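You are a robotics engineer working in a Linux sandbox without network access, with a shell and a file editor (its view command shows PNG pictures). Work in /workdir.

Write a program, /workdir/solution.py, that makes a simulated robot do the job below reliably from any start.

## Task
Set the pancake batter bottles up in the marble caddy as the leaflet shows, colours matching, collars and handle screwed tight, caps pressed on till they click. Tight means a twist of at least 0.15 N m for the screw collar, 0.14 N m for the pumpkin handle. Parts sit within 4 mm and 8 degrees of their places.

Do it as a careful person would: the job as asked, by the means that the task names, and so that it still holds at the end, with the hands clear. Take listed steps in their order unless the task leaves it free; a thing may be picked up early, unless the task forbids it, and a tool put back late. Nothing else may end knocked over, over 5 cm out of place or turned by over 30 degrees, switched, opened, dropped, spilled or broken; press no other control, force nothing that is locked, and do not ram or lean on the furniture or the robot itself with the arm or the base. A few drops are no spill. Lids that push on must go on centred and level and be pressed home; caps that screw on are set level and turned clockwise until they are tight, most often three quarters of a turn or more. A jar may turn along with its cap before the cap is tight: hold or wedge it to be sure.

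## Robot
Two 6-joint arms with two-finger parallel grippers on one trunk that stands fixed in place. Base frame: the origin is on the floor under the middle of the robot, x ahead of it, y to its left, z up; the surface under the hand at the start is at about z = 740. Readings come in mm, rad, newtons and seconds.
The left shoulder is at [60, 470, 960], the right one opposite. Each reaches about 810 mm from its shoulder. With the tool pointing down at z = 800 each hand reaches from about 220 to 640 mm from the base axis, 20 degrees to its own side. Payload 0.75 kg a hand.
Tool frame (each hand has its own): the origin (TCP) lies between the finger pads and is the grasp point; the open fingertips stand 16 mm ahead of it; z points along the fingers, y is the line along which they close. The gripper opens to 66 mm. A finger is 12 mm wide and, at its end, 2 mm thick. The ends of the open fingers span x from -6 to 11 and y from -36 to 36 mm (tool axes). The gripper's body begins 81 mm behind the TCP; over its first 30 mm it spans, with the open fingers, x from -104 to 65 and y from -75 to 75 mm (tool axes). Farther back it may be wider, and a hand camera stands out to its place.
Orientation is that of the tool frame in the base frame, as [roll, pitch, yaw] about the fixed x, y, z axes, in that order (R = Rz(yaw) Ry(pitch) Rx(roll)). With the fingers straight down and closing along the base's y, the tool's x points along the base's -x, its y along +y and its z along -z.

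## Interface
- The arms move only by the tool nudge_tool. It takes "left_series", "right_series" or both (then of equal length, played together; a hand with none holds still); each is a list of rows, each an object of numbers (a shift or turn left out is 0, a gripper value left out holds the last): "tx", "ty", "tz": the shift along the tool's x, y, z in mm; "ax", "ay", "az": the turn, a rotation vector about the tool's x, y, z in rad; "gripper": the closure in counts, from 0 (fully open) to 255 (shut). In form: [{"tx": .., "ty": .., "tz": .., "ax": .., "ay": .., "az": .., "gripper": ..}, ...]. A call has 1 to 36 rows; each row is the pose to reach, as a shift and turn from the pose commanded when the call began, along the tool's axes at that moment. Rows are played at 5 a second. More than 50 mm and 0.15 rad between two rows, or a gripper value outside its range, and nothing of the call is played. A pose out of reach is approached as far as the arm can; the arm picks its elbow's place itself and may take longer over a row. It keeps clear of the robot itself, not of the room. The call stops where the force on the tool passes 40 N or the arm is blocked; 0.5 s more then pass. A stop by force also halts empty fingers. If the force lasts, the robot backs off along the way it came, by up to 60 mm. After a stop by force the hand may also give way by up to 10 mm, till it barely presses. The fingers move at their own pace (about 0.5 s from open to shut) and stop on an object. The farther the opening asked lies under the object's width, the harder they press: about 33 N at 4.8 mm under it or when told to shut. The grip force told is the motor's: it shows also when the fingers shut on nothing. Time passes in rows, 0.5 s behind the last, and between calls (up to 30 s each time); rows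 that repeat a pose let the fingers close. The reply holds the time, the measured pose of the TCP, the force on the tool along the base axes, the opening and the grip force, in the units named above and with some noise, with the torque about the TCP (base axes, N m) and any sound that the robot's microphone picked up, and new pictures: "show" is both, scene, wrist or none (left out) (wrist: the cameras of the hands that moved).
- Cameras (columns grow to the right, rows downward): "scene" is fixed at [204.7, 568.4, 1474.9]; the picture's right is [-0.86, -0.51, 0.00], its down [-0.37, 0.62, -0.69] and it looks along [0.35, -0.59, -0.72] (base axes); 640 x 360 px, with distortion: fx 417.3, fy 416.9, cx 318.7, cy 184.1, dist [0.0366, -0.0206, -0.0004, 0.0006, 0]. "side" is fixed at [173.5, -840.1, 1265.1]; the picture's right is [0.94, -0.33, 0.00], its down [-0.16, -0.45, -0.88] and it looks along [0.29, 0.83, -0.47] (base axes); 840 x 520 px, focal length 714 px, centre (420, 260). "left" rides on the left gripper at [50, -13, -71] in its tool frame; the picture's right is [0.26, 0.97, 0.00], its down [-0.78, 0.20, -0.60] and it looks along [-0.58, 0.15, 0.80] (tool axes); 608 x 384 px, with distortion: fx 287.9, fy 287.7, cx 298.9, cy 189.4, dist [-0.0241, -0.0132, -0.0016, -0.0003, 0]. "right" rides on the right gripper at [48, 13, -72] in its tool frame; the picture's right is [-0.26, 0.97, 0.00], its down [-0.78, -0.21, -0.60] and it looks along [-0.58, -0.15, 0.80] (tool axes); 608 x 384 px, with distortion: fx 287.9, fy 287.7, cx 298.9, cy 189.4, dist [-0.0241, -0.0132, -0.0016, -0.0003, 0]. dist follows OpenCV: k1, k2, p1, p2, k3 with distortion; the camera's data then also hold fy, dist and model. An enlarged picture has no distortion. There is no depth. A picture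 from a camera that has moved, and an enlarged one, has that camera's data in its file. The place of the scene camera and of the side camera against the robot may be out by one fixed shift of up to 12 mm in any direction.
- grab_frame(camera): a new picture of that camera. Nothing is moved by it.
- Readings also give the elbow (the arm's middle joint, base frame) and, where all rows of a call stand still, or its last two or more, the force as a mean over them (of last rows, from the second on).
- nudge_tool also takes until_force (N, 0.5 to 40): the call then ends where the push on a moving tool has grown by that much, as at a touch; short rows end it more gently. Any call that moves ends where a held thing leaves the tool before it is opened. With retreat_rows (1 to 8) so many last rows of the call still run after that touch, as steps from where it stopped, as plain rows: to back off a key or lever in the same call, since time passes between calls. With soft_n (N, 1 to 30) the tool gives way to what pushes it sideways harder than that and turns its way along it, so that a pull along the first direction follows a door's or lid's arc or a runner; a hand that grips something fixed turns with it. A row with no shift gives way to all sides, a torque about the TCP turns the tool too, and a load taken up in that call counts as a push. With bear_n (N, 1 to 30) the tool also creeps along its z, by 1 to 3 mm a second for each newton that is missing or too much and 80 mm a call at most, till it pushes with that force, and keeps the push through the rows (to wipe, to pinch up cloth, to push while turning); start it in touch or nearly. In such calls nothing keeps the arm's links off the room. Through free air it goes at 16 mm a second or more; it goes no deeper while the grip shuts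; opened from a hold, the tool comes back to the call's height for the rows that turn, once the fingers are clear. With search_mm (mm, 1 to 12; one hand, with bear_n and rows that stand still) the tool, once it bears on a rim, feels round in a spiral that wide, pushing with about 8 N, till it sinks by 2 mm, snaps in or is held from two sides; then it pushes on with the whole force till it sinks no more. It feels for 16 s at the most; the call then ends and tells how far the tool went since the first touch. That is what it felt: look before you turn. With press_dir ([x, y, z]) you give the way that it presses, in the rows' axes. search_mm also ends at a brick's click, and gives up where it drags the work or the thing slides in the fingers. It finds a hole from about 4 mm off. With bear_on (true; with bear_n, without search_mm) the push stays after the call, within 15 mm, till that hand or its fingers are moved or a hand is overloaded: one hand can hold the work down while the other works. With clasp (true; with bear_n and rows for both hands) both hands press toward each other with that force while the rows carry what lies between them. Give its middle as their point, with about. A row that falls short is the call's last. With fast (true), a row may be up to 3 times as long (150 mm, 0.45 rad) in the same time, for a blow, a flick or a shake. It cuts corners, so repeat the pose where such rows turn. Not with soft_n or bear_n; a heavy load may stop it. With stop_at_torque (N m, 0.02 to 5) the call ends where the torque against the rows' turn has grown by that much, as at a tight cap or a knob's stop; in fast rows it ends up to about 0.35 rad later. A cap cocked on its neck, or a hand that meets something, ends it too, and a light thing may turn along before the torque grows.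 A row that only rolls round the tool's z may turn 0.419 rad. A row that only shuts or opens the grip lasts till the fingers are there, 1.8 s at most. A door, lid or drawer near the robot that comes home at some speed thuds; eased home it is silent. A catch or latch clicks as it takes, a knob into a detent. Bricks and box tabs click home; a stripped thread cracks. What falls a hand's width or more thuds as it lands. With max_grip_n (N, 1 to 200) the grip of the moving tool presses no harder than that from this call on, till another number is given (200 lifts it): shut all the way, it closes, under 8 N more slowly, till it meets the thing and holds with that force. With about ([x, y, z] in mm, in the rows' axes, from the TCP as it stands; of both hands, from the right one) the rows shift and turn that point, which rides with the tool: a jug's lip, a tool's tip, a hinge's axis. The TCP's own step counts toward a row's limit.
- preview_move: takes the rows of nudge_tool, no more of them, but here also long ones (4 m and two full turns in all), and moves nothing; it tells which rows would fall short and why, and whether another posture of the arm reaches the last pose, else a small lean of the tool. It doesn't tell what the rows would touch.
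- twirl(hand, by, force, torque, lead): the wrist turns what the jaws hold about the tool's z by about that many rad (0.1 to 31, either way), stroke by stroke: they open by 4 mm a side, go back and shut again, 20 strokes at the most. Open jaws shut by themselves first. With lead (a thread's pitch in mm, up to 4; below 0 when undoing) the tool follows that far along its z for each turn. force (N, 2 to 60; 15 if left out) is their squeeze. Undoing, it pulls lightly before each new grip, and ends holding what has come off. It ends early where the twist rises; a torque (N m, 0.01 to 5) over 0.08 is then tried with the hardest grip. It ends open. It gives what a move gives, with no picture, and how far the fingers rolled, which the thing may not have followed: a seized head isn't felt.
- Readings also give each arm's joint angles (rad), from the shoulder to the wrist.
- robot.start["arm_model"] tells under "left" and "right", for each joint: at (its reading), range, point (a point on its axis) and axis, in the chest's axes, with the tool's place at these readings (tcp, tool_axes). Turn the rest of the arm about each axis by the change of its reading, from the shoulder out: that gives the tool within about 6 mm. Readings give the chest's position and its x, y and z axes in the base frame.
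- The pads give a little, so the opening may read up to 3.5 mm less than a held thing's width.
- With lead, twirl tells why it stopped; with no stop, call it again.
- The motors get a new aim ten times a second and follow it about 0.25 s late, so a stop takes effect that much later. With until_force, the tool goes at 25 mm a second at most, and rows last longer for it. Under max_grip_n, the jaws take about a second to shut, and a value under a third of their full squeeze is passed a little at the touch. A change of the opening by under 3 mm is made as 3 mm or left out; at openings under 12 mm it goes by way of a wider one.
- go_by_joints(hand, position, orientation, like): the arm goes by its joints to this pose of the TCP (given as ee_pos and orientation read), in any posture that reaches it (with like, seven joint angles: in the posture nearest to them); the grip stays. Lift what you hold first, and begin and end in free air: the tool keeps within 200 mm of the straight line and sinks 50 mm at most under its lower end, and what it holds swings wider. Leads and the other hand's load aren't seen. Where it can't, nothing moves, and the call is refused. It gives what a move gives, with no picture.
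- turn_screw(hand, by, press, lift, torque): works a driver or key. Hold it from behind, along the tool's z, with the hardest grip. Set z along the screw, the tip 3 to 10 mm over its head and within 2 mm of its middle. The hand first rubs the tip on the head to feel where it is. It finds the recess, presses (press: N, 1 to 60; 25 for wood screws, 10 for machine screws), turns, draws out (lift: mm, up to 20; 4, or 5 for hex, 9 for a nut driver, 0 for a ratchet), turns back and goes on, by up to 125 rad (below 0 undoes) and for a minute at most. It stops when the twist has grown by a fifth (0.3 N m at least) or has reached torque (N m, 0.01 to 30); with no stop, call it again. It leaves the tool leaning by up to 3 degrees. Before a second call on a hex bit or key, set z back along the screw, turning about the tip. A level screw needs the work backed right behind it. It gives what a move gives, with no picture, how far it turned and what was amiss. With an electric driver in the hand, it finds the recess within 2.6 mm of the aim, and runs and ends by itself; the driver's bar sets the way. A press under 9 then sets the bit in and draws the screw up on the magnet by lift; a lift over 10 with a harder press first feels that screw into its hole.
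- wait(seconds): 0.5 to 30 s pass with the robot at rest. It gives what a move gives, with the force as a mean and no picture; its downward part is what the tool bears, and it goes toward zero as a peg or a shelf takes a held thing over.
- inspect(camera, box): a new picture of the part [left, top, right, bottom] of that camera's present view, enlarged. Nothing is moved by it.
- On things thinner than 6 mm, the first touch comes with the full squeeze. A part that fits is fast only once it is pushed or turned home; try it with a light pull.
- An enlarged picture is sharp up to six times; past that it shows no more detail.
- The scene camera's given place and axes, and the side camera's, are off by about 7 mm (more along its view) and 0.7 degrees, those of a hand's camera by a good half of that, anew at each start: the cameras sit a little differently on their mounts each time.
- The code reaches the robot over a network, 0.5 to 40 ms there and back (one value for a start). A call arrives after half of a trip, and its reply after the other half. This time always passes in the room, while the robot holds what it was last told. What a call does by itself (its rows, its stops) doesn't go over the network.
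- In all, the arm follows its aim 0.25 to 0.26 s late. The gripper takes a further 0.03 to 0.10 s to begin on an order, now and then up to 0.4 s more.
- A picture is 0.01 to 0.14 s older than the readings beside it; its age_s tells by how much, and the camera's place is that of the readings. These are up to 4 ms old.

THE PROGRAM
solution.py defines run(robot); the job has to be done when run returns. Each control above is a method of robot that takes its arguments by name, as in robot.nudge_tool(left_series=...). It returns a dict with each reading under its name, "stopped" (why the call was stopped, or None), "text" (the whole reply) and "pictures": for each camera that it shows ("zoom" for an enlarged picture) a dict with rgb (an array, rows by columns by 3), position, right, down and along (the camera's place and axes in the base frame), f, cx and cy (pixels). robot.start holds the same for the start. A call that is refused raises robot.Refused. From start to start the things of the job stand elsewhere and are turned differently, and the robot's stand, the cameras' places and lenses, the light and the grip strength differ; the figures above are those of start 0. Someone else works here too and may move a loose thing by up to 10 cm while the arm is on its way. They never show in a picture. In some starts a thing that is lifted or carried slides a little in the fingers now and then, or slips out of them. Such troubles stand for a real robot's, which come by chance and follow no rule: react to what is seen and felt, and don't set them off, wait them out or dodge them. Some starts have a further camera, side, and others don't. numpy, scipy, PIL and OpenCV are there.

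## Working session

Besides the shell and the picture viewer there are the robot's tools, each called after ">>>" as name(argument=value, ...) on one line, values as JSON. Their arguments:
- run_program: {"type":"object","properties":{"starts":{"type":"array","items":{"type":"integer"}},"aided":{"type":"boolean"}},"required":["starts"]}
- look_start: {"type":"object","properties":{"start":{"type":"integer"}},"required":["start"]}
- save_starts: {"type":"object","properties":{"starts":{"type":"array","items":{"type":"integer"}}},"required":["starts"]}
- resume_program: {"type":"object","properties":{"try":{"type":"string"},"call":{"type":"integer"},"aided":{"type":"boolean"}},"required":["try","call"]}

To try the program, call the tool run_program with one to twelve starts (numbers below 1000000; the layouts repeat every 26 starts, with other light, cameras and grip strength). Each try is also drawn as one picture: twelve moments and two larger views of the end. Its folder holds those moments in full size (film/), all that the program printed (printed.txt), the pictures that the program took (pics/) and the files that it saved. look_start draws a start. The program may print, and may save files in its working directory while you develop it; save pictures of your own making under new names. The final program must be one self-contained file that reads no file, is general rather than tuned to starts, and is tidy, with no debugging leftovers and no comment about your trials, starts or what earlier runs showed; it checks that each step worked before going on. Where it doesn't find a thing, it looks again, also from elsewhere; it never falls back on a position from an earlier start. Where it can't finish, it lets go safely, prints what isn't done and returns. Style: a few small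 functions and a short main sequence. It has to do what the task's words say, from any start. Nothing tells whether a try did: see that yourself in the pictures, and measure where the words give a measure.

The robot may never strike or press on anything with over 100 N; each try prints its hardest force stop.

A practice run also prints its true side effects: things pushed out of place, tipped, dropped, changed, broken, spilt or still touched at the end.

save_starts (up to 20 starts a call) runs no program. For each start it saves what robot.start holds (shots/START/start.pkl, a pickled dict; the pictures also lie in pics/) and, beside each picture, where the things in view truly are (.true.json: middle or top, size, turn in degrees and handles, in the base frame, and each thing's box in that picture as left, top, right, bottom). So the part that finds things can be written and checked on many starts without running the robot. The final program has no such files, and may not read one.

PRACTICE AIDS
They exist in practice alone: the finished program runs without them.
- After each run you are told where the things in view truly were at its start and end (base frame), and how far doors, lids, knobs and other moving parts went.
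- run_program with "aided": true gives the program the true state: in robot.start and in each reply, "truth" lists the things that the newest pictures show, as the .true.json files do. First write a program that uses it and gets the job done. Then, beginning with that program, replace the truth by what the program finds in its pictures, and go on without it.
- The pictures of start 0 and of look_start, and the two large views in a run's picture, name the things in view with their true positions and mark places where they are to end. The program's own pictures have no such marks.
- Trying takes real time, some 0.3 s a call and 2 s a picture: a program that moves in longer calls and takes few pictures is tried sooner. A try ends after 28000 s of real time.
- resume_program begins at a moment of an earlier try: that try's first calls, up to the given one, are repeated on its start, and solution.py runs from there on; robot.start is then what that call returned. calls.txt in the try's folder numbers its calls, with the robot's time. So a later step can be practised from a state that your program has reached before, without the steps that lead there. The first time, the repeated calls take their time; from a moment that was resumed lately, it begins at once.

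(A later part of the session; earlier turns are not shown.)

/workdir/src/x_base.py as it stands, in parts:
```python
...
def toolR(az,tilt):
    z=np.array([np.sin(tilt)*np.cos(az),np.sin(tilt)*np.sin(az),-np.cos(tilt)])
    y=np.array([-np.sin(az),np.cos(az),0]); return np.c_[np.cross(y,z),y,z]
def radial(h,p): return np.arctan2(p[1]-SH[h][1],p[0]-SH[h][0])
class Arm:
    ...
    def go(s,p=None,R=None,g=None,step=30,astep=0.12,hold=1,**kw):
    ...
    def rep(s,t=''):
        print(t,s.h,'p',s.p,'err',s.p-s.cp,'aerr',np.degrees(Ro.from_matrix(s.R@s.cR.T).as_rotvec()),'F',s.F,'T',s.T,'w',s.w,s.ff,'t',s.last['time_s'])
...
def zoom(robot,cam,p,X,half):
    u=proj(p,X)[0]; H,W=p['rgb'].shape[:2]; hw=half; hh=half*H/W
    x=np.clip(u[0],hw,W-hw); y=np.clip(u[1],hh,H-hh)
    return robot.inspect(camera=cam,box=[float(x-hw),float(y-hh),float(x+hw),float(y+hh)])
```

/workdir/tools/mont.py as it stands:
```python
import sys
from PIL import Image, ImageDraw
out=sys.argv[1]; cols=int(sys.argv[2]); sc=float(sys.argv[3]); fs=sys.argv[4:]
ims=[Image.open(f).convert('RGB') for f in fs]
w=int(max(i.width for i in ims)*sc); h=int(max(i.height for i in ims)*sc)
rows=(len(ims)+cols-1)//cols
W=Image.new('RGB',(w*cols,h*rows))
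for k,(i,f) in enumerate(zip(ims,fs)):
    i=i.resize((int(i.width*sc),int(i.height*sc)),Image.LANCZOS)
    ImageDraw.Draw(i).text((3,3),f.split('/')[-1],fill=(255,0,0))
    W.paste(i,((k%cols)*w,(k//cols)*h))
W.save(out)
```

```bash
cd /workdir; D=$(ls -d runs/* | tail -1); echo $D; cat $D/printed.txt; ls $D/pics/*.png
```

```text
runs/004_start0
null right p [ 412.8 -214.4  981.4] err [ 0.4 -0.2 -0.1] aerr [ 0.   -0.23 -0.06] F [0.6 0.1 0.6] T [0.01 0.04 0.02] w 66.0 0.1 t 1.0
time_s: 1.0
left_ee_pos: [278.0, 81.1, 1056.1]
left_orientation: [3.126, -0.009, 3.138]
left_force: [0.6, -1.8, 0.9]
left_mean force: [0.81, -1.28, 0.74]
left_ft_torque: [-0.02, 0.0, 0.01]
left_grip_width: 66.0
left_finger_force: 0.2
left_joint angles: [1.059, 0.319, 0.0, 1.154, 0.0, 1.688, 1.056]
left_elbow: [133.9, 338.9, 1226.2]
right_ee_pos: [412.8, -214.4, 981.4]
right_orientation: [-3.129, -0.012, -3.137]
right_force: [0.6, 0.1, 0.6]
right_mean force: [0.76, 0.47, 0.38]
right_ft_torque: [0.01, 0.04, 0.02]
right_grip_width: 66.0
right_finger_force: 0.1
right_joint angles: [0.628, 0.291, 0.0, 1.443, -0.002, 1.424, 0.623]
right_elbow: [176.0, -386.2, 1230.0]
right joints allow a turn about the tool's z of: [2.443, -3.665]
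chest position: [0.1, -0.1, 960.0]
chest axes: [[1.0, 0.0, 0.0], [0.0, 1.0, 0.0], [0.0, 0.0, 1.0]]
tilt right p [ 469.1 -147.8  905.8] err [-0.9  2.2  5.8] aerr [ 0.4  -0.4   0.11] F [0.1 0.8 0.8] T [-0.04  0.01  0.01] w 66.0 0.2 t 3.5
time_s: 3.5
left_ee_pos: [278.0, 81.2, 1055.9]
left_orientation: [3.126, -0.009, 3.138]
left_force: [1.0, -1.5, 0.5]
left_ft_torque: [0.02, 0.06, -0.03]
left_grip_width: 66.0
left_finger_force: 0.0
left_joint angles: [1.059, 0.319, 0.0, 1.154, 0.0, 1.686, 1.056]
left_elbow: [133.9, 338.9, 1226.2]
right_ee_pos: [469.1, -147.8, 905.8]
right_orientation: [3.14, 0.708, -2.478]
right_force: [0.1, 0.8, 0.8]
right_ft_torque: [-0.04, 0.01, 0.01]
right_grip_width: 66.0
right_finger_force: 0.2
right_joint angles: [0.667, 0.297, 0.0, 1.883, -0.005, 0.253, 0.007]
right_elbow: [174.1, -380.1, 1229.1]
right joints allow a turn about the tool's z of: [2.967, -2.967]
chest position: [0.1, -0.1, 960.0]
chest axes: [[1.0, 0.0, 0.0], [0.0, 1.0, 0.0], [0.0, 0.0, 1.0]]
0 0.5 [-0.8  1.9  5.4] [-1.3  1.9  5.4] [0.3 1.  1.5] [0.667, 0.298, 0.0, 1.883, 0.002, 0.253, 0.0]
0 0.5 [-0.8  1.4  3.5] [-1.8  1.4  3.5] [-1.2  0.4  1. ] [0.665, 0.302, 0.0, 1.883, 0.005, 0.253, -0.003]
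0 0.5 [-0.5  1.   3.2] [-2.   1.   3.2] [-1.  -0.3  0.1] [0.665, 0.304, 0.0, 1.883, 0.007, 0.253, -0.007]
0 0.5 [-0.3  1.1  2.7] [-2.3  1.1  2.7] [-0.9 -1.3  0.5] [0.663, 0.304, 0.0, 1.883, 0.007, 0.253, -0.007]
0 1 [-0.1  0.6  0.1] [-3.1  0.6  0.1] [-1.9 -0.1  1.1] [0.661, 0.309, 0.0, 1.881, 0.012, 0.253, -0.014]
0 1 [0.2 0.7 0.4] [-3.8  0.7  0.4] [-1.1 -1.2 -0.8] [0.661, 0.309, 0.0, 1.88, 0.014, 0.255, -0.014]
0 2 [1.5 0.5 0.1] [-4.5  0.5  0.1] [-2.  -0.8  0. ] [0.66, 0.312, 0.0, 1.876, 0.021, 0.257, -0.024]
0 -0.5 [1.7 0.3 0.2] [-3.8  0.3  0.2] [-1.6 -0.5  0.6] [0.658, 0.312, 0.0, 1.874, 0.021, 0.257, -0.026]
0 -0.5 [1.9 0.3 0.3] [-3.1  0.3  0.3] [-1.  -1.2  0.1] [0.658, 0.312, 0.0, 1.874, 0.023, 0.257, -0.026]
0 -0.5 [2.5 0.3 0.3] [-2.   0.3  0.3] [-1.  -2.   0.1] [0.658, 0.312, 0.0, 1.874, 0.017, 0.257, -0.024]
0 -0.5 [2.6 0.3 0.3] [-1.4  0.3  0.3] [-0.1 -1.   0.7] [0.658, 0.314, 0.0, 1.874, 0.017, 0.257, -0.024]
0 -1 [2.9 0.1 0.4] [-0.1  0.1  0.4] [ 0.4 -0.5  0.8] [0.658, 0.314, 0.0, 1.874, 0.01, 0.255, -0.017]
0 -1 [ 3.  -0.2  0.3] [ 1.  -0.2  0.3] [1.1 1.  0.5] [0.658, 0.314, 0.0, 1.874, 0.005, 0.255, -0.01]
0 -2 [ 2.5 -0.7 -0.1] [ 2.5 -0.7 -0.1] [ 0.7 -0.3  0.5] [0.658, 0.312, 0.0, 1.876, 0.0, 0.255, -0.003]
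0 -2 [ 1.4 -2.3 -2.4] [ 3.4 -2.3 -2.4] [ 1.6  1.  -0.5] [0.658, 0.312, 0.0, 1.883, -0.005, 0.255, 0.003]
0 -2 [-0.2 -2.9 -4.3] [ 3.8 -2.9 -4.3] [ 2.3  0.9 -0.3] [0.66, 0.312, 0.0, 1.888, -0.01, 0.251, 0.01]
0 4 [-0.4 -2.6 -4.2] [-0.4 -2.6 -4.2] [-0.2 -0.3 -1. ] [0.66, 0.312, 0.0, 1.888, -0.007, 0.251, 0.01]
1 0.5 [-0.3 -2.5 -4. ] [-0.3 -3.  -4. ] [-0.4  0.  -0.2] [0.66, 0.312, 0.0, 1.888, -0.007, 0.251, 0.009]
1 0.5 [-0.3 -2.4 -3.8] [-0.3 -3.4 -3.8] [-0.5 -1.4 -0.6] [0.66, 0.312, 0.0, 1.888, -0.007, 0.253, 0.009]
1 0.5 [-0.3 -2.2 -3.5] [-0.3 -3.7 -3.5] [-0.5 -0.5 -1.3] [0.66, 0.312, 0.0, 1.888, -0.005, 0.253, 0.009]
1 0.5 [-0.1 -2.2 -3.3] [-0.1 -4.2 -3.3] [ 0.1 -1.1  0. ] [0.66, 0.312, 0.0, 1.887, -0.009, 0.253, 0.01]
1 1 [ 0.  -2.1 -3.2] [ 0.  -5.1 -3.2] [ 0.3 -0.7 -1.2] [0.66, 0.312, 0.0, 1.887, -0.012, 0.253, 0.012]
1 1 [ 0.4 -1.3 -2.2] [ 0.4 -5.3 -2.2] [-1.2 -1.4 -0.1] [0.661, 0.312, 0.0, 1.885, -0.016, 0.253, 0.017]
1 2 [-0.3  1.6 -0.8] [-0.3 -4.4 -0.8] [-1.7 -1.1  0. ] [0.668, 0.312, 0.0, 1.88, -0.033, 0.255, 0.038]
1 -0.5 [-0.4  1.8 -0.8] [-0.4 -3.7 -0.8] [-2.3 -1.2  0.1] [0.668, 0.312, 0.0, 1.88, -0.031, 0.255, 0.038]
1 -0.5 [-0.3  2.  -0.7] [-0.3 -3.  -0.7] [-2.1 -0.9 -0.1] [0.668, 0.312, 0.0, 1.878, -0.031, 0.255, 0.038]
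1 -0.5 [-0.3  2.1 -0.6] [-0.3 -2.4 -0.6] [-0.9 -0.6  0.1] [0.668, 0.312, 0.0, 1.878, -0.031, 0.255, 0.038]
1 -0.5 [-0.4  2.3 -0.5] [-0.4 -1.7 -0.5] [-1.9 -1.   0.6] [0.67, 0.312, 0.0, 1.878, -0.026, 0.255, 0.035]
1 -1 [-0.5  2.5 -0.4] [-0.5 -0.5 -0.4] [-0.5 -0.6 -0.6] [0.67, 0.312, 0.0, 1.878, -0.023, 0.255, 0.03]
1 -1 [-0.7  2.7 -0.4] [-0.7  0.7 -0.4] [ 0.2  1.  -0.2] [0.67, 0.312, 0.0, 1.878, -0.017, 0.255, 0.024]
1 -2 [-1.1  3.5 -0.4] [-1.1  3.5 -0.4] [1.2 1.9 0.3] [0.668, 0.312, 0.0, 1.878, -0.005, 0.253, 0.007]
1 -2 [ 0.1  0.8 -1.1] [ 0.1  2.8 -1.1] [ 0.6  1.5 -0.2] [0.663, 0.312, 0.0, 1.88, 0.009, 0.253, -0.009]
1 -2 [-0.9 -0.9 -3.2] [-0.9  3.1 -3.2] [ 1.3  1.4 -0.7] [0.66, 0.312, 0.0, 1.887, 0.019, 0.251, -0.021]
1 4 [-0.2 -1.8 -3.2] [-0.2 -1.8 -3.2] [ 0.6 -0.6  0.1] [0.66, 0.312, 0.0, 1.887, -0.002, 0.251, -0.002]
2 0.5 [-0.3 -1.8 -3.2] [-0.3 -1.8 -3.7] [ 0.2  0.6 -0.4] [0.66, 0.312, 0.0, 1.887, -0.002, 0.251, -0.002]
2 0.5 [-0.3 -1.8 -3. ] [-0.3 -1.8 -4. ] [ 0.3 -0.4 -0.4] [0.66, 0.312, 0.0, 1.887, -0.002, 0.251, -0.002]
2 0.5 [-0.6 -2.  -3.3] [-0.6 -2.  -4.8] [ 0.7  0.  -0.6] [0.66, 0.312, 0.0, 1.887, -0.002, 0.255, -0.002]
2 0.5 [-0.6 -1.9 -3.1] [-0.6 -1.9 -5.1] [ 0.9  0.2 -0.5] [0.66, 0.312, 0.0, 1.887, -0.002, 0.255, -0.002]
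2 1 [-0.9 -2.5 -3.6] [-0.9 -2.5 -6.6] [ 0.  -0.2 -0.3] [0.66, 0.312, 0.0, 1.887, -0.002, 0.26, 0.0]
2 1 [-1.1 -2.6 -3.6] [-1.1 -2.6 -7.6] [-0.5 -0.9 -1.2] [0.66, 0.312, 0.0, 1.885, -0.002, 0.264, 0.0]
2 2 [-1.9 -2.9 -4.1] [ -1.9  -2.9 -10.1] [ 0.2  0.4 -1.6] [0.661, 0.311, 0.0, 1.885, -0.002, 0.271, 0.0]
2 -0.5 [-1.8 -2.8 -3.8] [-1.8 -2.8 -9.3] [ 0.6 -0.6 -1. ] [0.661, 0.311, 0.0, 1.885, -0.002, 0.271, 0.0]
2 -0.5 [-1.6 -2.9 -3.2] [-1.6 -2.9 -8.2] [ 1.2  0.6 -1.9] [0.661, 0.311, 0.0, 1.883, -0.002, 0.271, 0.0]
2 -0.5 [-1.5 -2.8 -2.8] [-1.5 -2.8 -7.3] [ 0.2 -0.1 -1. ] [0.661, 0.311, 0.0, 1.883, -0.002, 0.271, 0.0]
2 -0.5 [-1.5 -2.3 -2.6] [-1.5 -2.3 -6.6] [ 0.9 -0.1 -0.4] [0.661, 0.309, 0.0, 1.883, -0.002, 0.269, 0.0]
2 -1 [-0.6 -2.  -1.7] [-0.6 -2.  -4.7] [ 0.1 -0.3  0.6] [0.661, 0.309, 0.0, 1.883, -0.002, 0.265, 0.0]
2 -1 [-0.2 -1.5 -1.3] [-0.2 -1.5 -3.3] [-0.1  0.   0.3] [0.661, 0.309, 0.0, 1.883, -0.003, 0.26, 0.0]
2 -2 [ 0.7 -0.8 -0.2] [ 0.7 -0.8 -0.2] [ 0.  -0.2  0.7] [0.661, 0.309, 0.0, 1.883, -0.002, 0.253, 0.0]
2 -2 [ 1.2 -0.5  0.3] [ 1.2 -0.5  2.3] [0.8 0.6 0.4] [0.661, 0.309, 0.0, 1.883, -0.002, 0.248, 0.0]
2 -2 [ 1.4 -0.3  0.5] [ 1.4 -0.3  4.5] [1.2 0.4 1.1] [0.661, 0.309, 0.0, 1.885, -0.002, 0.243, 0.0]
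2 4 [ 0.5 -0.8 -0.8] [ 0.5 -0.8 -0.8] [ 0.2  0.1 -0.7] [0.661, 0.309, 0.0, 1.885, -0.002, 0.25, 0.0]
64 right p [ 470.9 -151.7  899.1] err [ 0.9 -1.7 -0.9] aerr [-0.23 -0.17 -0.19] F [-0.5 -0.2  0.1] T [0.02 0.01 0.  ] w 49.0 0.1 t 53.5
128 right p [ 470.7 -151.5  899.1] err [ 0.7 -1.5 -0.9] aerr [-0.13 -0.09 -0.31] F [ 0.  -0.5 -0.2] T [-0.01  0.02  0.02] w 33.0 0.0 t 55.0
192 right p [ 470.4 -150.9  899. ] err [ 0.4 -0.9 -1. ] aerr [-0.06  0.04 -0.32] F [ 0.1 -0.2 -0.6] T [-0.01 -0.04 -0.03] w 16.0 0.0 t 56.6
230 right p [ 470.9 -152.   899.3] err [ 0.9 -2.  -0.7] aerr [-0.3  -0.08 -0.42] F [ 0.3 -1.   0.7] T [ 0.04 -0.03  0.04] w 6.0 0.0 t 58.1
255 right p [ 470.1 -151.   899.2] err [ 0.1 -1.  -0.8] aerr [-0.27 -0.06 -0.1 ] F [ 0.4 -0.5 -0.6] T [ 0.04 -0.02  0.  ] w 0.0 25.7 t 59.5
-60 right p [ 470.4 -153.7  902. ] err [ 0.4 -3.7  2. ] aerr [-0.17 -0.23 -0.01] F [-1.2 -2.3  0.3] T [-0.04 -0.02  0.06] w 0.0 25.5 t 62.1
-30 right p [ 469.  -148.1  894.6] err [-1.   1.9 -5.4] aerr [-0.52  0.34  0.04] F [ 1.1  2.1 -0.1] T [ 0.01 -0.04 -0.04] w 0.0 25.5 t 64.1
30 right p [ 465.8 -148.6  901.7] err [-4.2  1.4  1.7] aerr [0.3  0.14 0.11] F [-2.9 -0.6  1.1] T [ 0.02  0.03 -0.04] w 0.0 25.6 t 66.7
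60 right p [ 466.5 -148.   902.2] err [-3.5  2.   2.2] aerr [ 0.18  0.32 -0.  ] F [-2.2 -0.5  0.5] T [ 0.    0.   -0.03] w 0.0 25.7 t 68.5
gbj right p [ 468.9 -154.5  883.2] err [ -1.1  -4.5 -16.8] aerr [-1.54  1.57 -0.15] F [ 1.8  0.7 -1.1] T [-0.02  0.02  0.03] w 0.0 25.6 t 70.6
time_s: 70.6
left_ee_pos: [277.7, 81.4, 1056.4]
left_orientation: [3.126, -0.009, 3.138]
left_force: [1.0, 0.4, -0.3]
left_ft_torque: [0.02, -0.03, 0.03]
left_grip_width: 66.0
left_finger_force: 0.0
left_joint angles: [1.061, 0.318, 0.0, 1.154, 0.0, 1.688, 1.056]
left_elbow: [133.1, 339.1, 1226.0]
right_ee_pos: [468.9, -154.5, 883.2]
right_orientation: [-3.136, 0.66, -2.478]
right_force: [1.8, 0.7, -1.1]
right_ft_torque: [-0.02, 0.02, 0.03]
right_grip_width: 0.0
right_finger_force: 25.6
right_joint angles: [0.658, 0.339, 0.0, 1.885, -0.005, 0.26, 0.0]
right_elbow: [183.2, -374.8, 1222.9]
chest position: [0.1, -0.1, 960.0]
chest axes: [[1.0, 0.0, 0.0], [0.0, 1.0, 0.0], [0.0, 0.0, 1.0]]
right hand would fall short: row 3 (row 3: joint 2 at its end (1 is at the shoulder); short by 89.0 mm and 0.0 rad; no clear posture reaches the last pose from here)
real 76.65016388893127
runs/004_start0/pics/000_left.png
runs/004_start0/pics/000_right.png
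runs/004_start0/pics/000_scene.png
runs/004_start0/pics/000_side.png
runs/004_start0/pics/002_right.png
runs/004_start0/pics/002_scene.png
runs/004_start0/pics/003_zoom.png
runs/004_start0/pics/004_zoom.png
runs/004_start0/pics/064_right.png
runs/004_start0/pics/065_right.png
runs/004_start0/pics/067_right.png
runs/004_start0/pics/068_right.png
runs/004_start0/pics/069_right.png
runs/004_start0/pics/070_zoom.png
runs/004_start0/pics/071_zoom.png
runs/004_start0/pics/074_zoom.png
runs/004_start0/pics/075_zoom.png
runs/004_start0/pics/077_zoom.png
runs/004_start0/pics/078_zoom.png
runs/004_start0/pics/080_zoom.png
runs/004_start0/pics/081_zoom.png
runs/004_start0/pics/084_zoom.png
runs/004_start0/pics/085_zoom.png
```

```bash
cd /workdir; P=runs/004_start0/pics; python3 tools/mont.py tmp/a.png 2 1 $P/003_zoom.png $P/071_zoom.png $P/074_zoom.png $P/077_zoom.png $P/080_zoom.png $P/084_zoom.png;  python3 tools/mont.py tmp/b.png 3 1 $P/002_right.png $P/065_right.png $P/067_right.png $P/069_right.png $P/070_zoom.png $P/004_zoom.png $P/075_zoom.png $P/078_zoom.png $P/085_zoom.png
```

```text
(no output)
```

View /workdir/tmp/a.png

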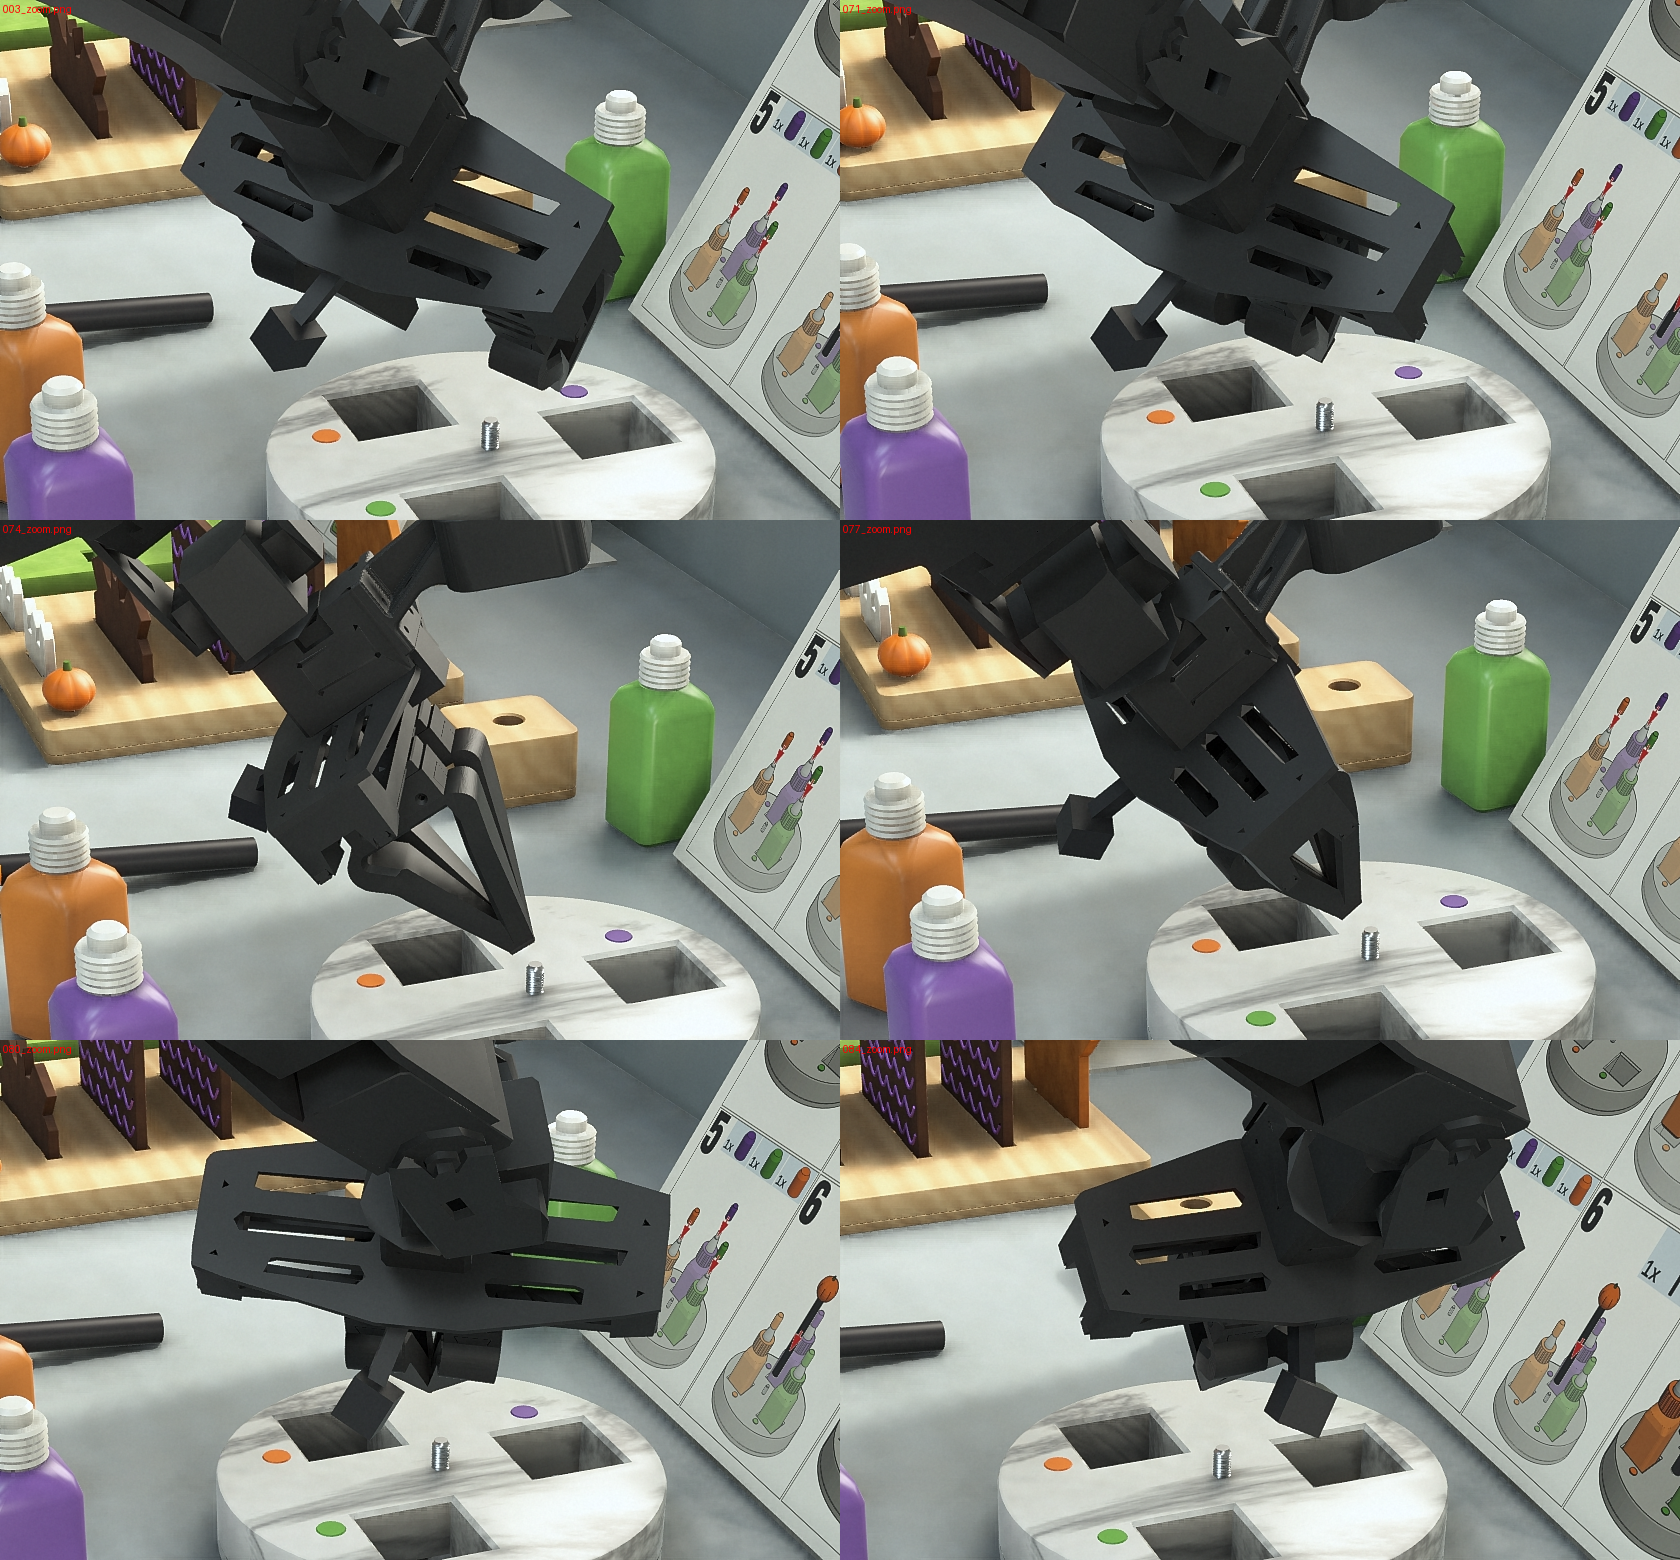

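View /workdir/tmp/b.png

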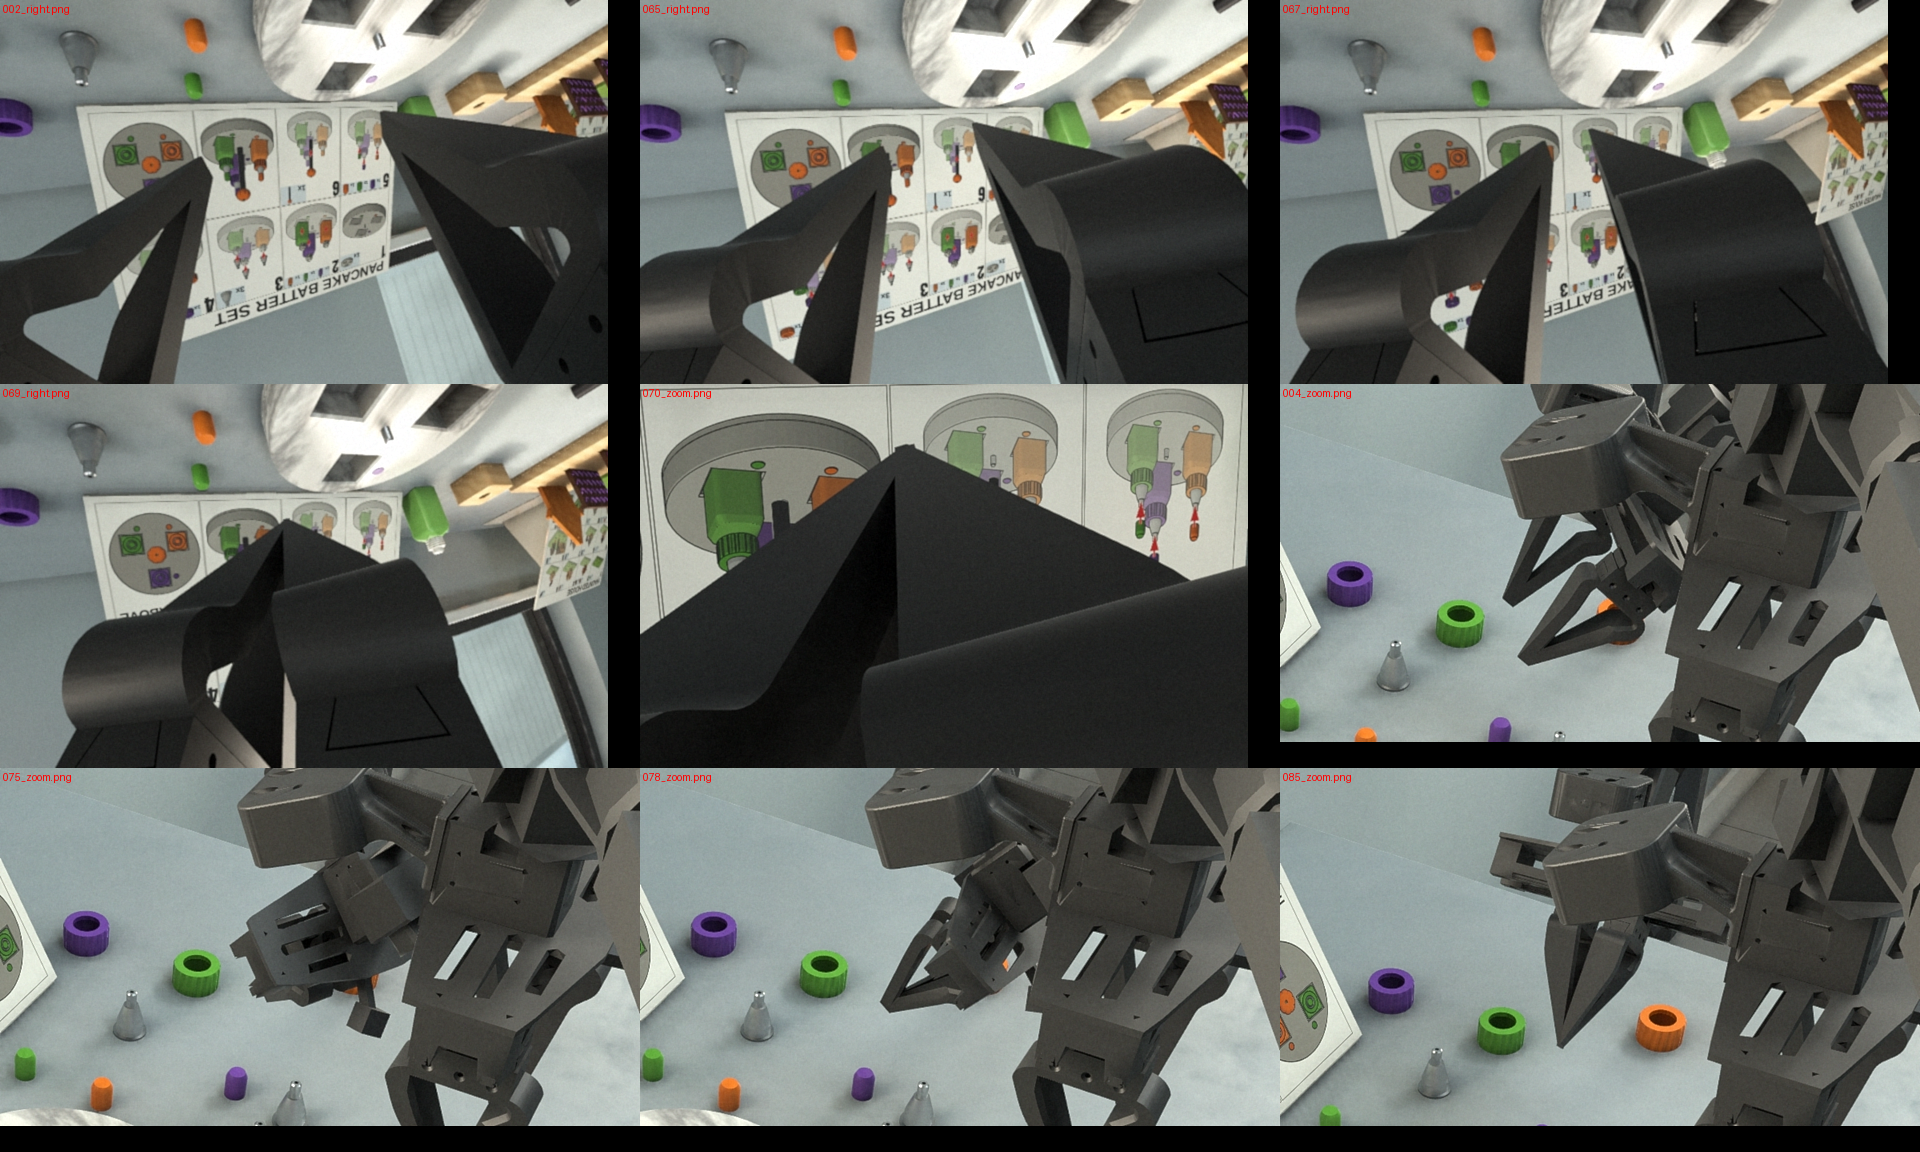

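```bash
cd /workdir
cat > src/e2.py <<'E'
def run(robot):
    t0=time.time(); print('T0',t0)
    R=Arm(robot,'right'); L=Arm(robot,'left')
    P=robot.start['pictures']
    tr=robot.start['truth']; print(type(tr), tr if len(str(tr))<500 else str(tr)[:500])
    th=tr['things'] if isinstance(tr,dict) else tr
    C=np.array([t for t in th if t['name']=='marble caddy'][0]['centre'])
    p=np.array([C[0]-27.5,C[1]-47.6,900.]); az=radial('right',p)
    L.go(L.cp+[-30,150,0])
    r=R.go(p,toolR(az,np.radians(28)),g=255); R.rep('tilt')
    r=R.go(p+[0,0,-85],hold=3,show='wrist'); R.rep('low')
    zoom(robot,'side',P['side'],C,75); zoom(robot,'scene',P['scene'],C,55)
    r=R.go(p+[0,0,-130],step=8,hold=3); R.rep('in')
    zoom(robot,'side',P['side'],C,75)
    d=-np.array([np.cos(az),np.sin(az),0])
    for i in range(6):
        r=R.go(R.cp+d*12,step=6,hold=3); R.rep('pull')
        if r['stopped']: print(r['text']); break
    r=zoom(robot,'side',P['side'],C,75)
    R.go(R.p+d*-8+[0,0,10]); R.go(R.cp+[0,0,100])
    print('real',time.time()-t0)
E
cat src/x_base.py src/e2.py > solution.py
```

```text
(no output)
```

>>> run_program(starts=[0,2,15], aided=true)

```text
start 0: the program ran to its end; ended at 21 s after 16 calls; force stops 0; side effects: none; picture: runs/005_start0/film.png
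truly, at the start (base frame, mm): batter bottle middle [351.0, 92.0, 795.0], turned -144.0 degrees; piping nozzle middle [606.0, -236.0, 759.0], turned 133.0 degrees; batter bottle middle [703.0, 204.0, 795.0], turned 6.0 degrees; piping nozzle middle [459.0, -154.0, 759.0], turned -93.0 degrees; batter bottle middle [346.0, -27.0, 795.0], turned -175.0 degrees; piping nozzle middle [456.0, -207.0, 759.0], turned 137.0 degrees; screw collar middle [483.0, -388.0, 750.0], turned -132.0 degrees; nozzle cap middle [582.0, -151.0, 751.0], turned 147.0 degrees; screw collar middle [590.0, -317.0, 750.0], turned -23.0 degrees; nozzle cap middle [647.0, -150.0, 751.0], turned 147.0 degrees; screw collar middle [692.0, -317.0, 750.0], turned 48.0 degrees; nozzle cap middle [504.0, -214.0, 751.0], turned -144.0 degrees; pumpkin handle middle [395.0, 235.0, 755.0], turned -87.0 degrees; marble caddy middle [540.0, -10.0, 765.0], turned -90.0 degrees; leaflet middle [785.0, -51.0, 873.0], turned -91.0 degrees
truly, at the end (base frame, mm): batter bottle middle [351.0, 92.0, 795.0], turned -144.0 degrees; piping nozzle middle [606.0, -236.0, 759.0], turned 133.0 degrees; batter bottle middle [703.0, 204.0, 795.0], turned 6.0 degrees; piping nozzle middle [459.0, -154.0, 759.0], turned -93.0 degrees; batter bottle middle [346.0, -27.0, 795.0], turned -175.0 degrees; piping nozzle middle [456.0, -207.0, 759.0], turned 137.0 degrees; screw collar middle [483.0, -388.0, 750.0], turned -132.0 degrees; nozzle cap middle [582.0, -151.0, 751.0], turned 147.0 degrees; screw collar middle [590.0, -317.0, 750.0], turned -23.0 degrees; nozzle cap middle [647.0, -150.0, 751.0], turned 147.0 degrees; screw collar middle [692.0, -317.0, 750.0], turned 48.0 degrees; nozzle cap middle [504.0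, -214.0, 751.0], turned -144.0 degrees; pumpkin handle middle [395.0, 235.0, 755.0], turned -87.0 degrees; marble caddy middle [537.0, -14.0, 765.0], turned -91.0 degrees; leaflet middle [785.0, -51.0, 873.0], turned -91.0 degrees; sugar pumpkin middle [430.0, 440.0, 769.0], turned -90.0 degrees
T0 1798070474.7727954
<class 'list'> [{'name': 'batter bottle', 'centre': [351.0, 92.0, 795.0], 'size': [44.0, 44.0, 110.0], 'yaw': -144.0, 'tilt': 0, 'foot_top_z': [740.0, 850.0]}, {'name': 'piping nozzle', 'centre': [606.0, -236.0, 759.0], 'size': [26.0, 26.0, 38.0], 'yaw': 133.0, 'tilt': 0, 'foot_top_z': [740.0, 778.0]}, {'name': 'batter bottle', 'centre': [703.0, 204.0, 795.0], 'size': [44.0, 44.0, 110.0], 'yaw': 6.0, 'tilt': 0, 'foot_top_z': [740.0, 850.0]}, {'name': 'piping nozzle', 'centre': [459.0, -154.0, 759.0], 'size': [
tilt right p [514.5 -63.9 899.5] err [ 2.  -6.3 -0.5] aerr [-0.47  0.25 -0.75] F [-1.5 -1.9 -0.2] T [-0.01 -0.02  0.02] w 0.0 26.0 t 4.3
low right p [518.  -59.8 822.5] err [ 5.5 -2.2  7.5] aerr [ 0.27 -0.32 -0.44] F [ 1.2 -0.6  1.3] T [-0.06  0.07 -0.03] w 0.0 25.1 t 6.1
in right p [518.2 -59.5 776.7] err [ 5.7 -1.9  6.7] aerr [ 0.33 -0.34 -0.47] F [ 0.6 -0.1  0.8] T [-0.02  0.06  0.  ] w 0.0 25.7 t 8.5
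pull right p [507.6 -62.9 770.8] err [3.97 2.78 0.8 ] aerr [ 0.42 -0.42  0.1 ] F [5.5 5.4 1.5] T [-0.08  0.01  0.02] w 0.0 25.7 t 10.3
pull right p [499.  -66.  774.1] err [4.24 7.77 4.1 ] aerr [ 0.96 -1.01  0.39] F [6.5 7.7 0.9] T [-0.03  0.03 -0.02] w 0.0 26.1 t 11.8
pull right p [493.4 -71.8 779. ] err [ 7.51 10.05  9.  ] aerr [ 1.5  -1.6   0.28] F [10.4 10.2  0.5] T [ 0.07 -0.03 -0.05] w 0.0 25.7 t 13.4
pull right p [487.  -77.9 783.1] err [ 9.98 12.03 13.1 ] aerr [ 2.08 -2.16  0.19] F [11.1 11.9  0.3] T [ 0.07 -0.06 -0.04] w 0.0 25.6 t 14.9
pull right p [478.2 -85.1 789.5] err [10.05 12.92 19.5 ] aerr [ 2.43 -2.54  0.19] F [3.5 4.5 8.7] T [ 0.09 -0.11 -0.02] w 0.0 25.8 t 16.5
pull right p [ 462.2 -101.6  776.5] err [2.91 4.5  6.5 ] aerr [ 0.65 -0.59  0.13] F [0.1 0.  1.2] T [ 0.04 -0.04 -0.03] w 0.0 25.3 t 18.0
real 20.49282741546631

start 2: the program ran to its end; ended at 21 s after 16 calls; force stops 0; side effects: none; picture: runs/005_start2/film.png
truly, at the start (base frame, mm): batter bottle middle [483.0, 230.0, 795.0], turned -19.0 degrees; piping nozzle middle [348.0, -40.0, 759.0], turned 173.0 degrees; batter bottle middle [645.0, 88.0, 795.0], turned 6.0 degrees; piping nozzle middle [264.0, -213.0, 759.0], turned -124.0 degrees; batter bottle middle [511.0, 81.0, 795.0], turned -99.0 degrees; piping nozzle middle [587.0, -299.0, 759.0], turned 122.0 degrees; screw collar middle [627.0, -408.0, 750.0], turned 7.0 degrees; nozzle cap middle [657.0, -285.0, 751.0], turned 145.0 degrees; screw collar middle [318.0, -327.0, 750.0], turned 143.0 degrees; nozzle cap middle [406.0, -68.0, 751.0], turned -8.0 degrees; screw collar middle [385.0, -186.0, 750.0], turned -96.0 degrees; nozzle cap middle [469.0, -195.0, 751.0], turned -101.0 degrees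; pumpkin handle middle [567.0, 241.0, 755.0], turned 165.0 degrees; sugar pumpkin middle [430.0, 390.0, 769.0], turned -90.0 degrees; marble caddy middle [540.0, -60.0, 765.0], turned -90.0 degrees; handle rest middle [650.0, 240.0, 760.0], turned -90.0 degrees
truly, at the end (base frame, mm): batter bottle middle [483.0, 230.0, 795.0], turned -19.0 degrees; piping nozzle middle [348.0, -40.0, 759.0], turned 173.0 degrees; batter bottle middle [645.0, 88.0, 795.0], turned 6.0 degrees; piping nozzle middle [264.0, -213.0, 759.0], turned -124.0 degrees; batter bottle middle [511.0, 81.0, 795.0], turned -99.0 degrees; piping nozzle middle [587.0, -299.0, 759.0], turned 122.0 degrees; screw collar middle [627.0, -408.0, 750.0], turned 7.0 degrees; nozzle cap middle [657.0, -285.0, 751.0], turned 145.0 degrees; screw collar middle [318.0, -327.0, 750.0], turned 143.0 degrees; nozzle cap middle [406.0, -68.0, 751.0], turned -8.0 degrees; screw collar middle [385.0, -186.0, 750.0], turned -96.0 degrees; nozzle cap middle [469.0, -195.0, 751.0], turned -101.0 degrees; pumpkin handle middle [567.0, 241.0, 755.0], turned 165.0 degrees; marble caddy middle [529.0, -72.0, 765.0], turned -94.0 degrees; sugar pumpkin middle [430.0, 390.0, 769.0], turned -90.0 degrees; fence biscuit middle [430.0, 472.0, 771.0], turned -90.0 degrees
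T0 1798070474.7341256
<class 'list'> [{'name': 'batter bottle', 'centre': [483.0, 230.0, 795.0], 'size': [44.0, 44.0, 110.0], 'yaw': -19.0, 'tilt': 0, 'foot_top_z': [740.0, 850.0]}, {'name': 'piping nozzle', 'centre': [348.0, -40.0, 759.0], 'size': [26.0, 26.0, 38.0], 'yaw': 173.0, 'tilt': 0, 'foot_top_z': [740.0, 778.0]}, {'name': 'batter bottle', 'centre': [645.0, 88.0, 795.0], 'size': [44.0, 44.0, 110.0], 'yaw': 6.0, 'tilt': 0, 'foot_top_z': [740.0, 850.0]}, {'name': 'piping nozzle', 'centre': [264.0, -213.0, 759.0], 'size': [26
tilt right p [ 509.  -107.9  899.7] err [-3.5 -0.3 -0.3] aerr [-0.43  0.59  0.03] F [-2.9 -2.6 -0.2] T [-0.01  0.05 -0.02] w 0.0 20.5 t 4.1
low right p [ 513.7 -104.8  819.5] err [1.2 2.8 4.5] aerr [ 0.17 -0.25  0.01] F [0.5 0.2 1.1] T [-0.03  0.06  0.01] w 0.0 21.6 t 5.8
in right p [ 513.1 -105.5  774.5] err [0.6 2.1 4.5] aerr [-0.01 -0.03  0.  ] F [0.  0.3 0.4] T [-0.04  0.02 -0.03] w 0.0 21.2 t 8.1
pull right p [ 507.4 -108.2  772. ] err [4.27 6.9  2.  ] aerr [ 0.49 -0.66  0.12] F [6.  5.9 1.1] T [-0.07  0.04 -0.03] w 0.0 20.9 t 9.9
pull right p [ 501.5 -113.7  778.2] err [7.73 8.9  8.2 ] aerr [ 1.18 -1.35  0.06] F [8.3 7.9 1. ] T [-0.03  0.04 -0.03] w 0.0 21.3 t 11.6
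pull right p [ 495.9 -118.1  782. ] err [11.5 12.  12. ] aerr [ 1.87 -2.05 -0.11] F [13.  11.4  0.4] T [ 0.03  0.02 -0.07] w 0.0 21.0 t 13.3
pull right p [ 488.4 -123.9  785.7] err [13.37 13.71 15.7 ] aerr [ 2.22 -2.5  -0.11] F [14.2 11.5  0.8] T [ 0.06 -0.03 -0.09] w 0.0 21.2 t 15.0
pull right p [ 481.1 -129.8  788.4] err [15.43 15.31 18.4 ] aerr [ 2.58 -2.95  0.01] F [15.3 12.9  2.3] T [ 0.05 -0.08 -0.05] w 0.0 21.0 t 16.7
pull right p [ 473.3 -135.   791.4] err [17.   17.61 21.4 ] aerr [ 2.87 -3.45  0.06] F [15.1 13.   3.6] T [ 0.12 -0.11 -0.03] w 0.0 21.1 t 18.4
real 22.090792894363403

start 15: the program ran to its end; ended at 21 s after 16 calls; force stops 0; side effects: none; picture: runs/005_start15/film.png
truly, at the start (base frame, mm): batter bottle middle [726.0, 286.0, 795.0], turned 52.0 degrees; piping nozzle middle [345.0, -335.0, 759.0], turned 73.0 degrees; batter bottle middle [484.0, 109.0, 795.0], turned 2.0 degrees; piping nozzle middle [474.0, -267.0, 759.0], turned 169.0 degrees; batter bottle middle [376.0, -100.0, 795.0], turned 79.0 degrees; piping nozzle middle [496.0, -375.0, 759.0], turned 105.0 degrees; screw collar middle [327.0, -234.0, 750.0], turned 117.0 degrees; nozzle cap middle [359.0, -484.0, 751.0], turned 104.0 degrees; screw collar middle [417.0, -322.0, 750.0], turned -83.0 degrees; nozzle cap middle [405.0, -173.0, 751.0], turned -29.0 degrees; screw collar middle [716.0, -348.0, 750.0], turned 83.0 degrees; nozzle cap middle [432.0, -450.0, 751.0], turned 87.0 degrees; pumpkin handle middle [427.0, 192.0, 755.0], turned -98.0 degrees; marble caddy middle [540.0, -110.0, 765.0], turned -90.0 degrees; sugar pumpkin middle [430.0, 340.0, 769.0], turned -90.0 degrees; handle rest middle [650.0, 190.0, 760.0], turned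 -90.0 degrees
truly, at the end (base frame, mm): batter bottle middle [726.0, 286.0, 795.0], turned 52.0 degrees; piping nozzle middle [345.0, -335.0, 759.0], turned 73.0 degrees; batter bottle middle [484.0, 109.0, 795.0], turned 2.0 degrees; piping nozzle middle [474.0, -267.0, 759.0], turned 169.0 degrees; batter bottle middle [376.0, -100.0, 795.0], turned 79.0 degrees; piping nozzle middle [496.0, -375.0, 759.0], turned 105.0 degrees; screw collar middle [327.0, -234.0, 750.0], turned 117.0 degrees; nozzle cap middle [359.0, -484.0, 751.0], turned 104.0 degrees; screw collar middle [417.0, -322.0, 750.0], turned -83.0 degrees; nozzle cap middle [405.0, -173.0, 751.0], turned -29.0 degrees; screw collar middle [716.0, -348.0, 750.0], turned 83.0 degrees; nozzle cap middle [432.0, -450.0, 751.0], turned 87.0 degrees; pumpkin handle middle [427.0, 192.0, 755.0], turned -98.0 degrees; marble caddy middle [530.0, -117.0, 765.0], turned -95.0 degrees; sugar pumpkin middle [430.0, 340.0, 769.0], turned -90.0 degrees; fence biscuit middle [430.0, 422.0, 771.0], turned -90.0 degrees
T0 1798070474.765263
<class 'list'> [{'name': 'batter bottle', 'centre': [726.0, 286.0, 795.0], 'size': [44.0, 44.0, 110.0], 'yaw': 52.0, 'tilt': 0, 'foot_top_z': [740.0, 850.0]}, {'name': 'piping nozzle', 'centre': [345.0, -335.0, 759.0], 'size': [26.0, 26.0, 38.0], 'yaw': 73.0, 'tilt': 0, 'foot_top_z': [740.0, 778.0]}, {'name': 'batter bottle', 'centre': [484.0, 109.0, 795.0], 'size': [44.0, 44.0, 110.0], 'yaw': 2.0, 'tilt': 0, 'foot_top_z': [740.0, 850.0]}, {'name': 'piping nozzle', 'centre': [474.0, -267.0, 759.0], 'size': [26
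tilt right p [ 509.4 -157.3  902.3] err [-3.1  0.3  2.3] aerr [-0.19  0.13  0.15] F [-2.  -1.4  0.9] T [ 0.    0.07 -0.01] w 0.0 21.4 t 4.1
low right p [ 512.9 -154.4  820.4] err [0.4 3.2 5.4] aerr [ 0.09 -0.45  0.38] F [ 0.  -0.1  0.7] T [0.02 0.03 0.03] w 0.0 21.3 t 5.8
in right p [ 514.1 -155.4  775.7] err [1.6 2.2 5.7] aerr [-0.07 -0.49  0.19] F [-2.3 -0.9  3.7] T [-0.03  0.03  0.03] w 0.0 21.0 t 8.2
pull right p [ 512.1 -159.8  776.5] err [9.48 4.62 6.5 ] aerr [ 0.76 -1.59 -0.19] F [7.6 3.9 1.9] T [-0.07  0.12 -0.01] w 0.0 21.4 t 9.9
pull right p [ 507.1 -167.5  781.1] err [14.35  3.74 11.1 ] aerr [ 1.21 -2.25 -0.37] F [10.1  4.5  3.7] T [-0.05  0.12 -0.01] w 0.0 21.2 t 11.6
pull right p [ 503.3 -172.4  784.2] err [20.43  5.65 14.2 ] aerr [ 1.69 -2.96 -0.6 ] F [13.5  7.8  1.6] T [-0.05  0.01 -0.04] w 0.0 21.3 t 13.3
pull right p [ 495.3 -177.7  787.5] err [22.3   7.17 17.5 ] aerr [ 2.05 -3.41 -0.74] F [15.5  8.9  2.1] T [-0.02 -0.02 -0.05] w 0.0 21.2 t 15.0
pull right p [ 487.5 -183.5  790.4] err [24.38  8.19 20.4 ] aerr [ 2.37 -3.95 -0.54] F [16.8  9.5  3.8] T [ 0.03 -0.11  0.  ] w 0.0 21.4 t 16.7
pull right p [ 478.5 -189.2  793.1] err [25.25  9.31 23.1 ] aerr [ 2.53 -4.26 -0.52] F [17.   8.8  4. ] T [ 0.05 -0.1  -0.01] w 0.0 20.6 t 18.4
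real 21.769415855407715
```

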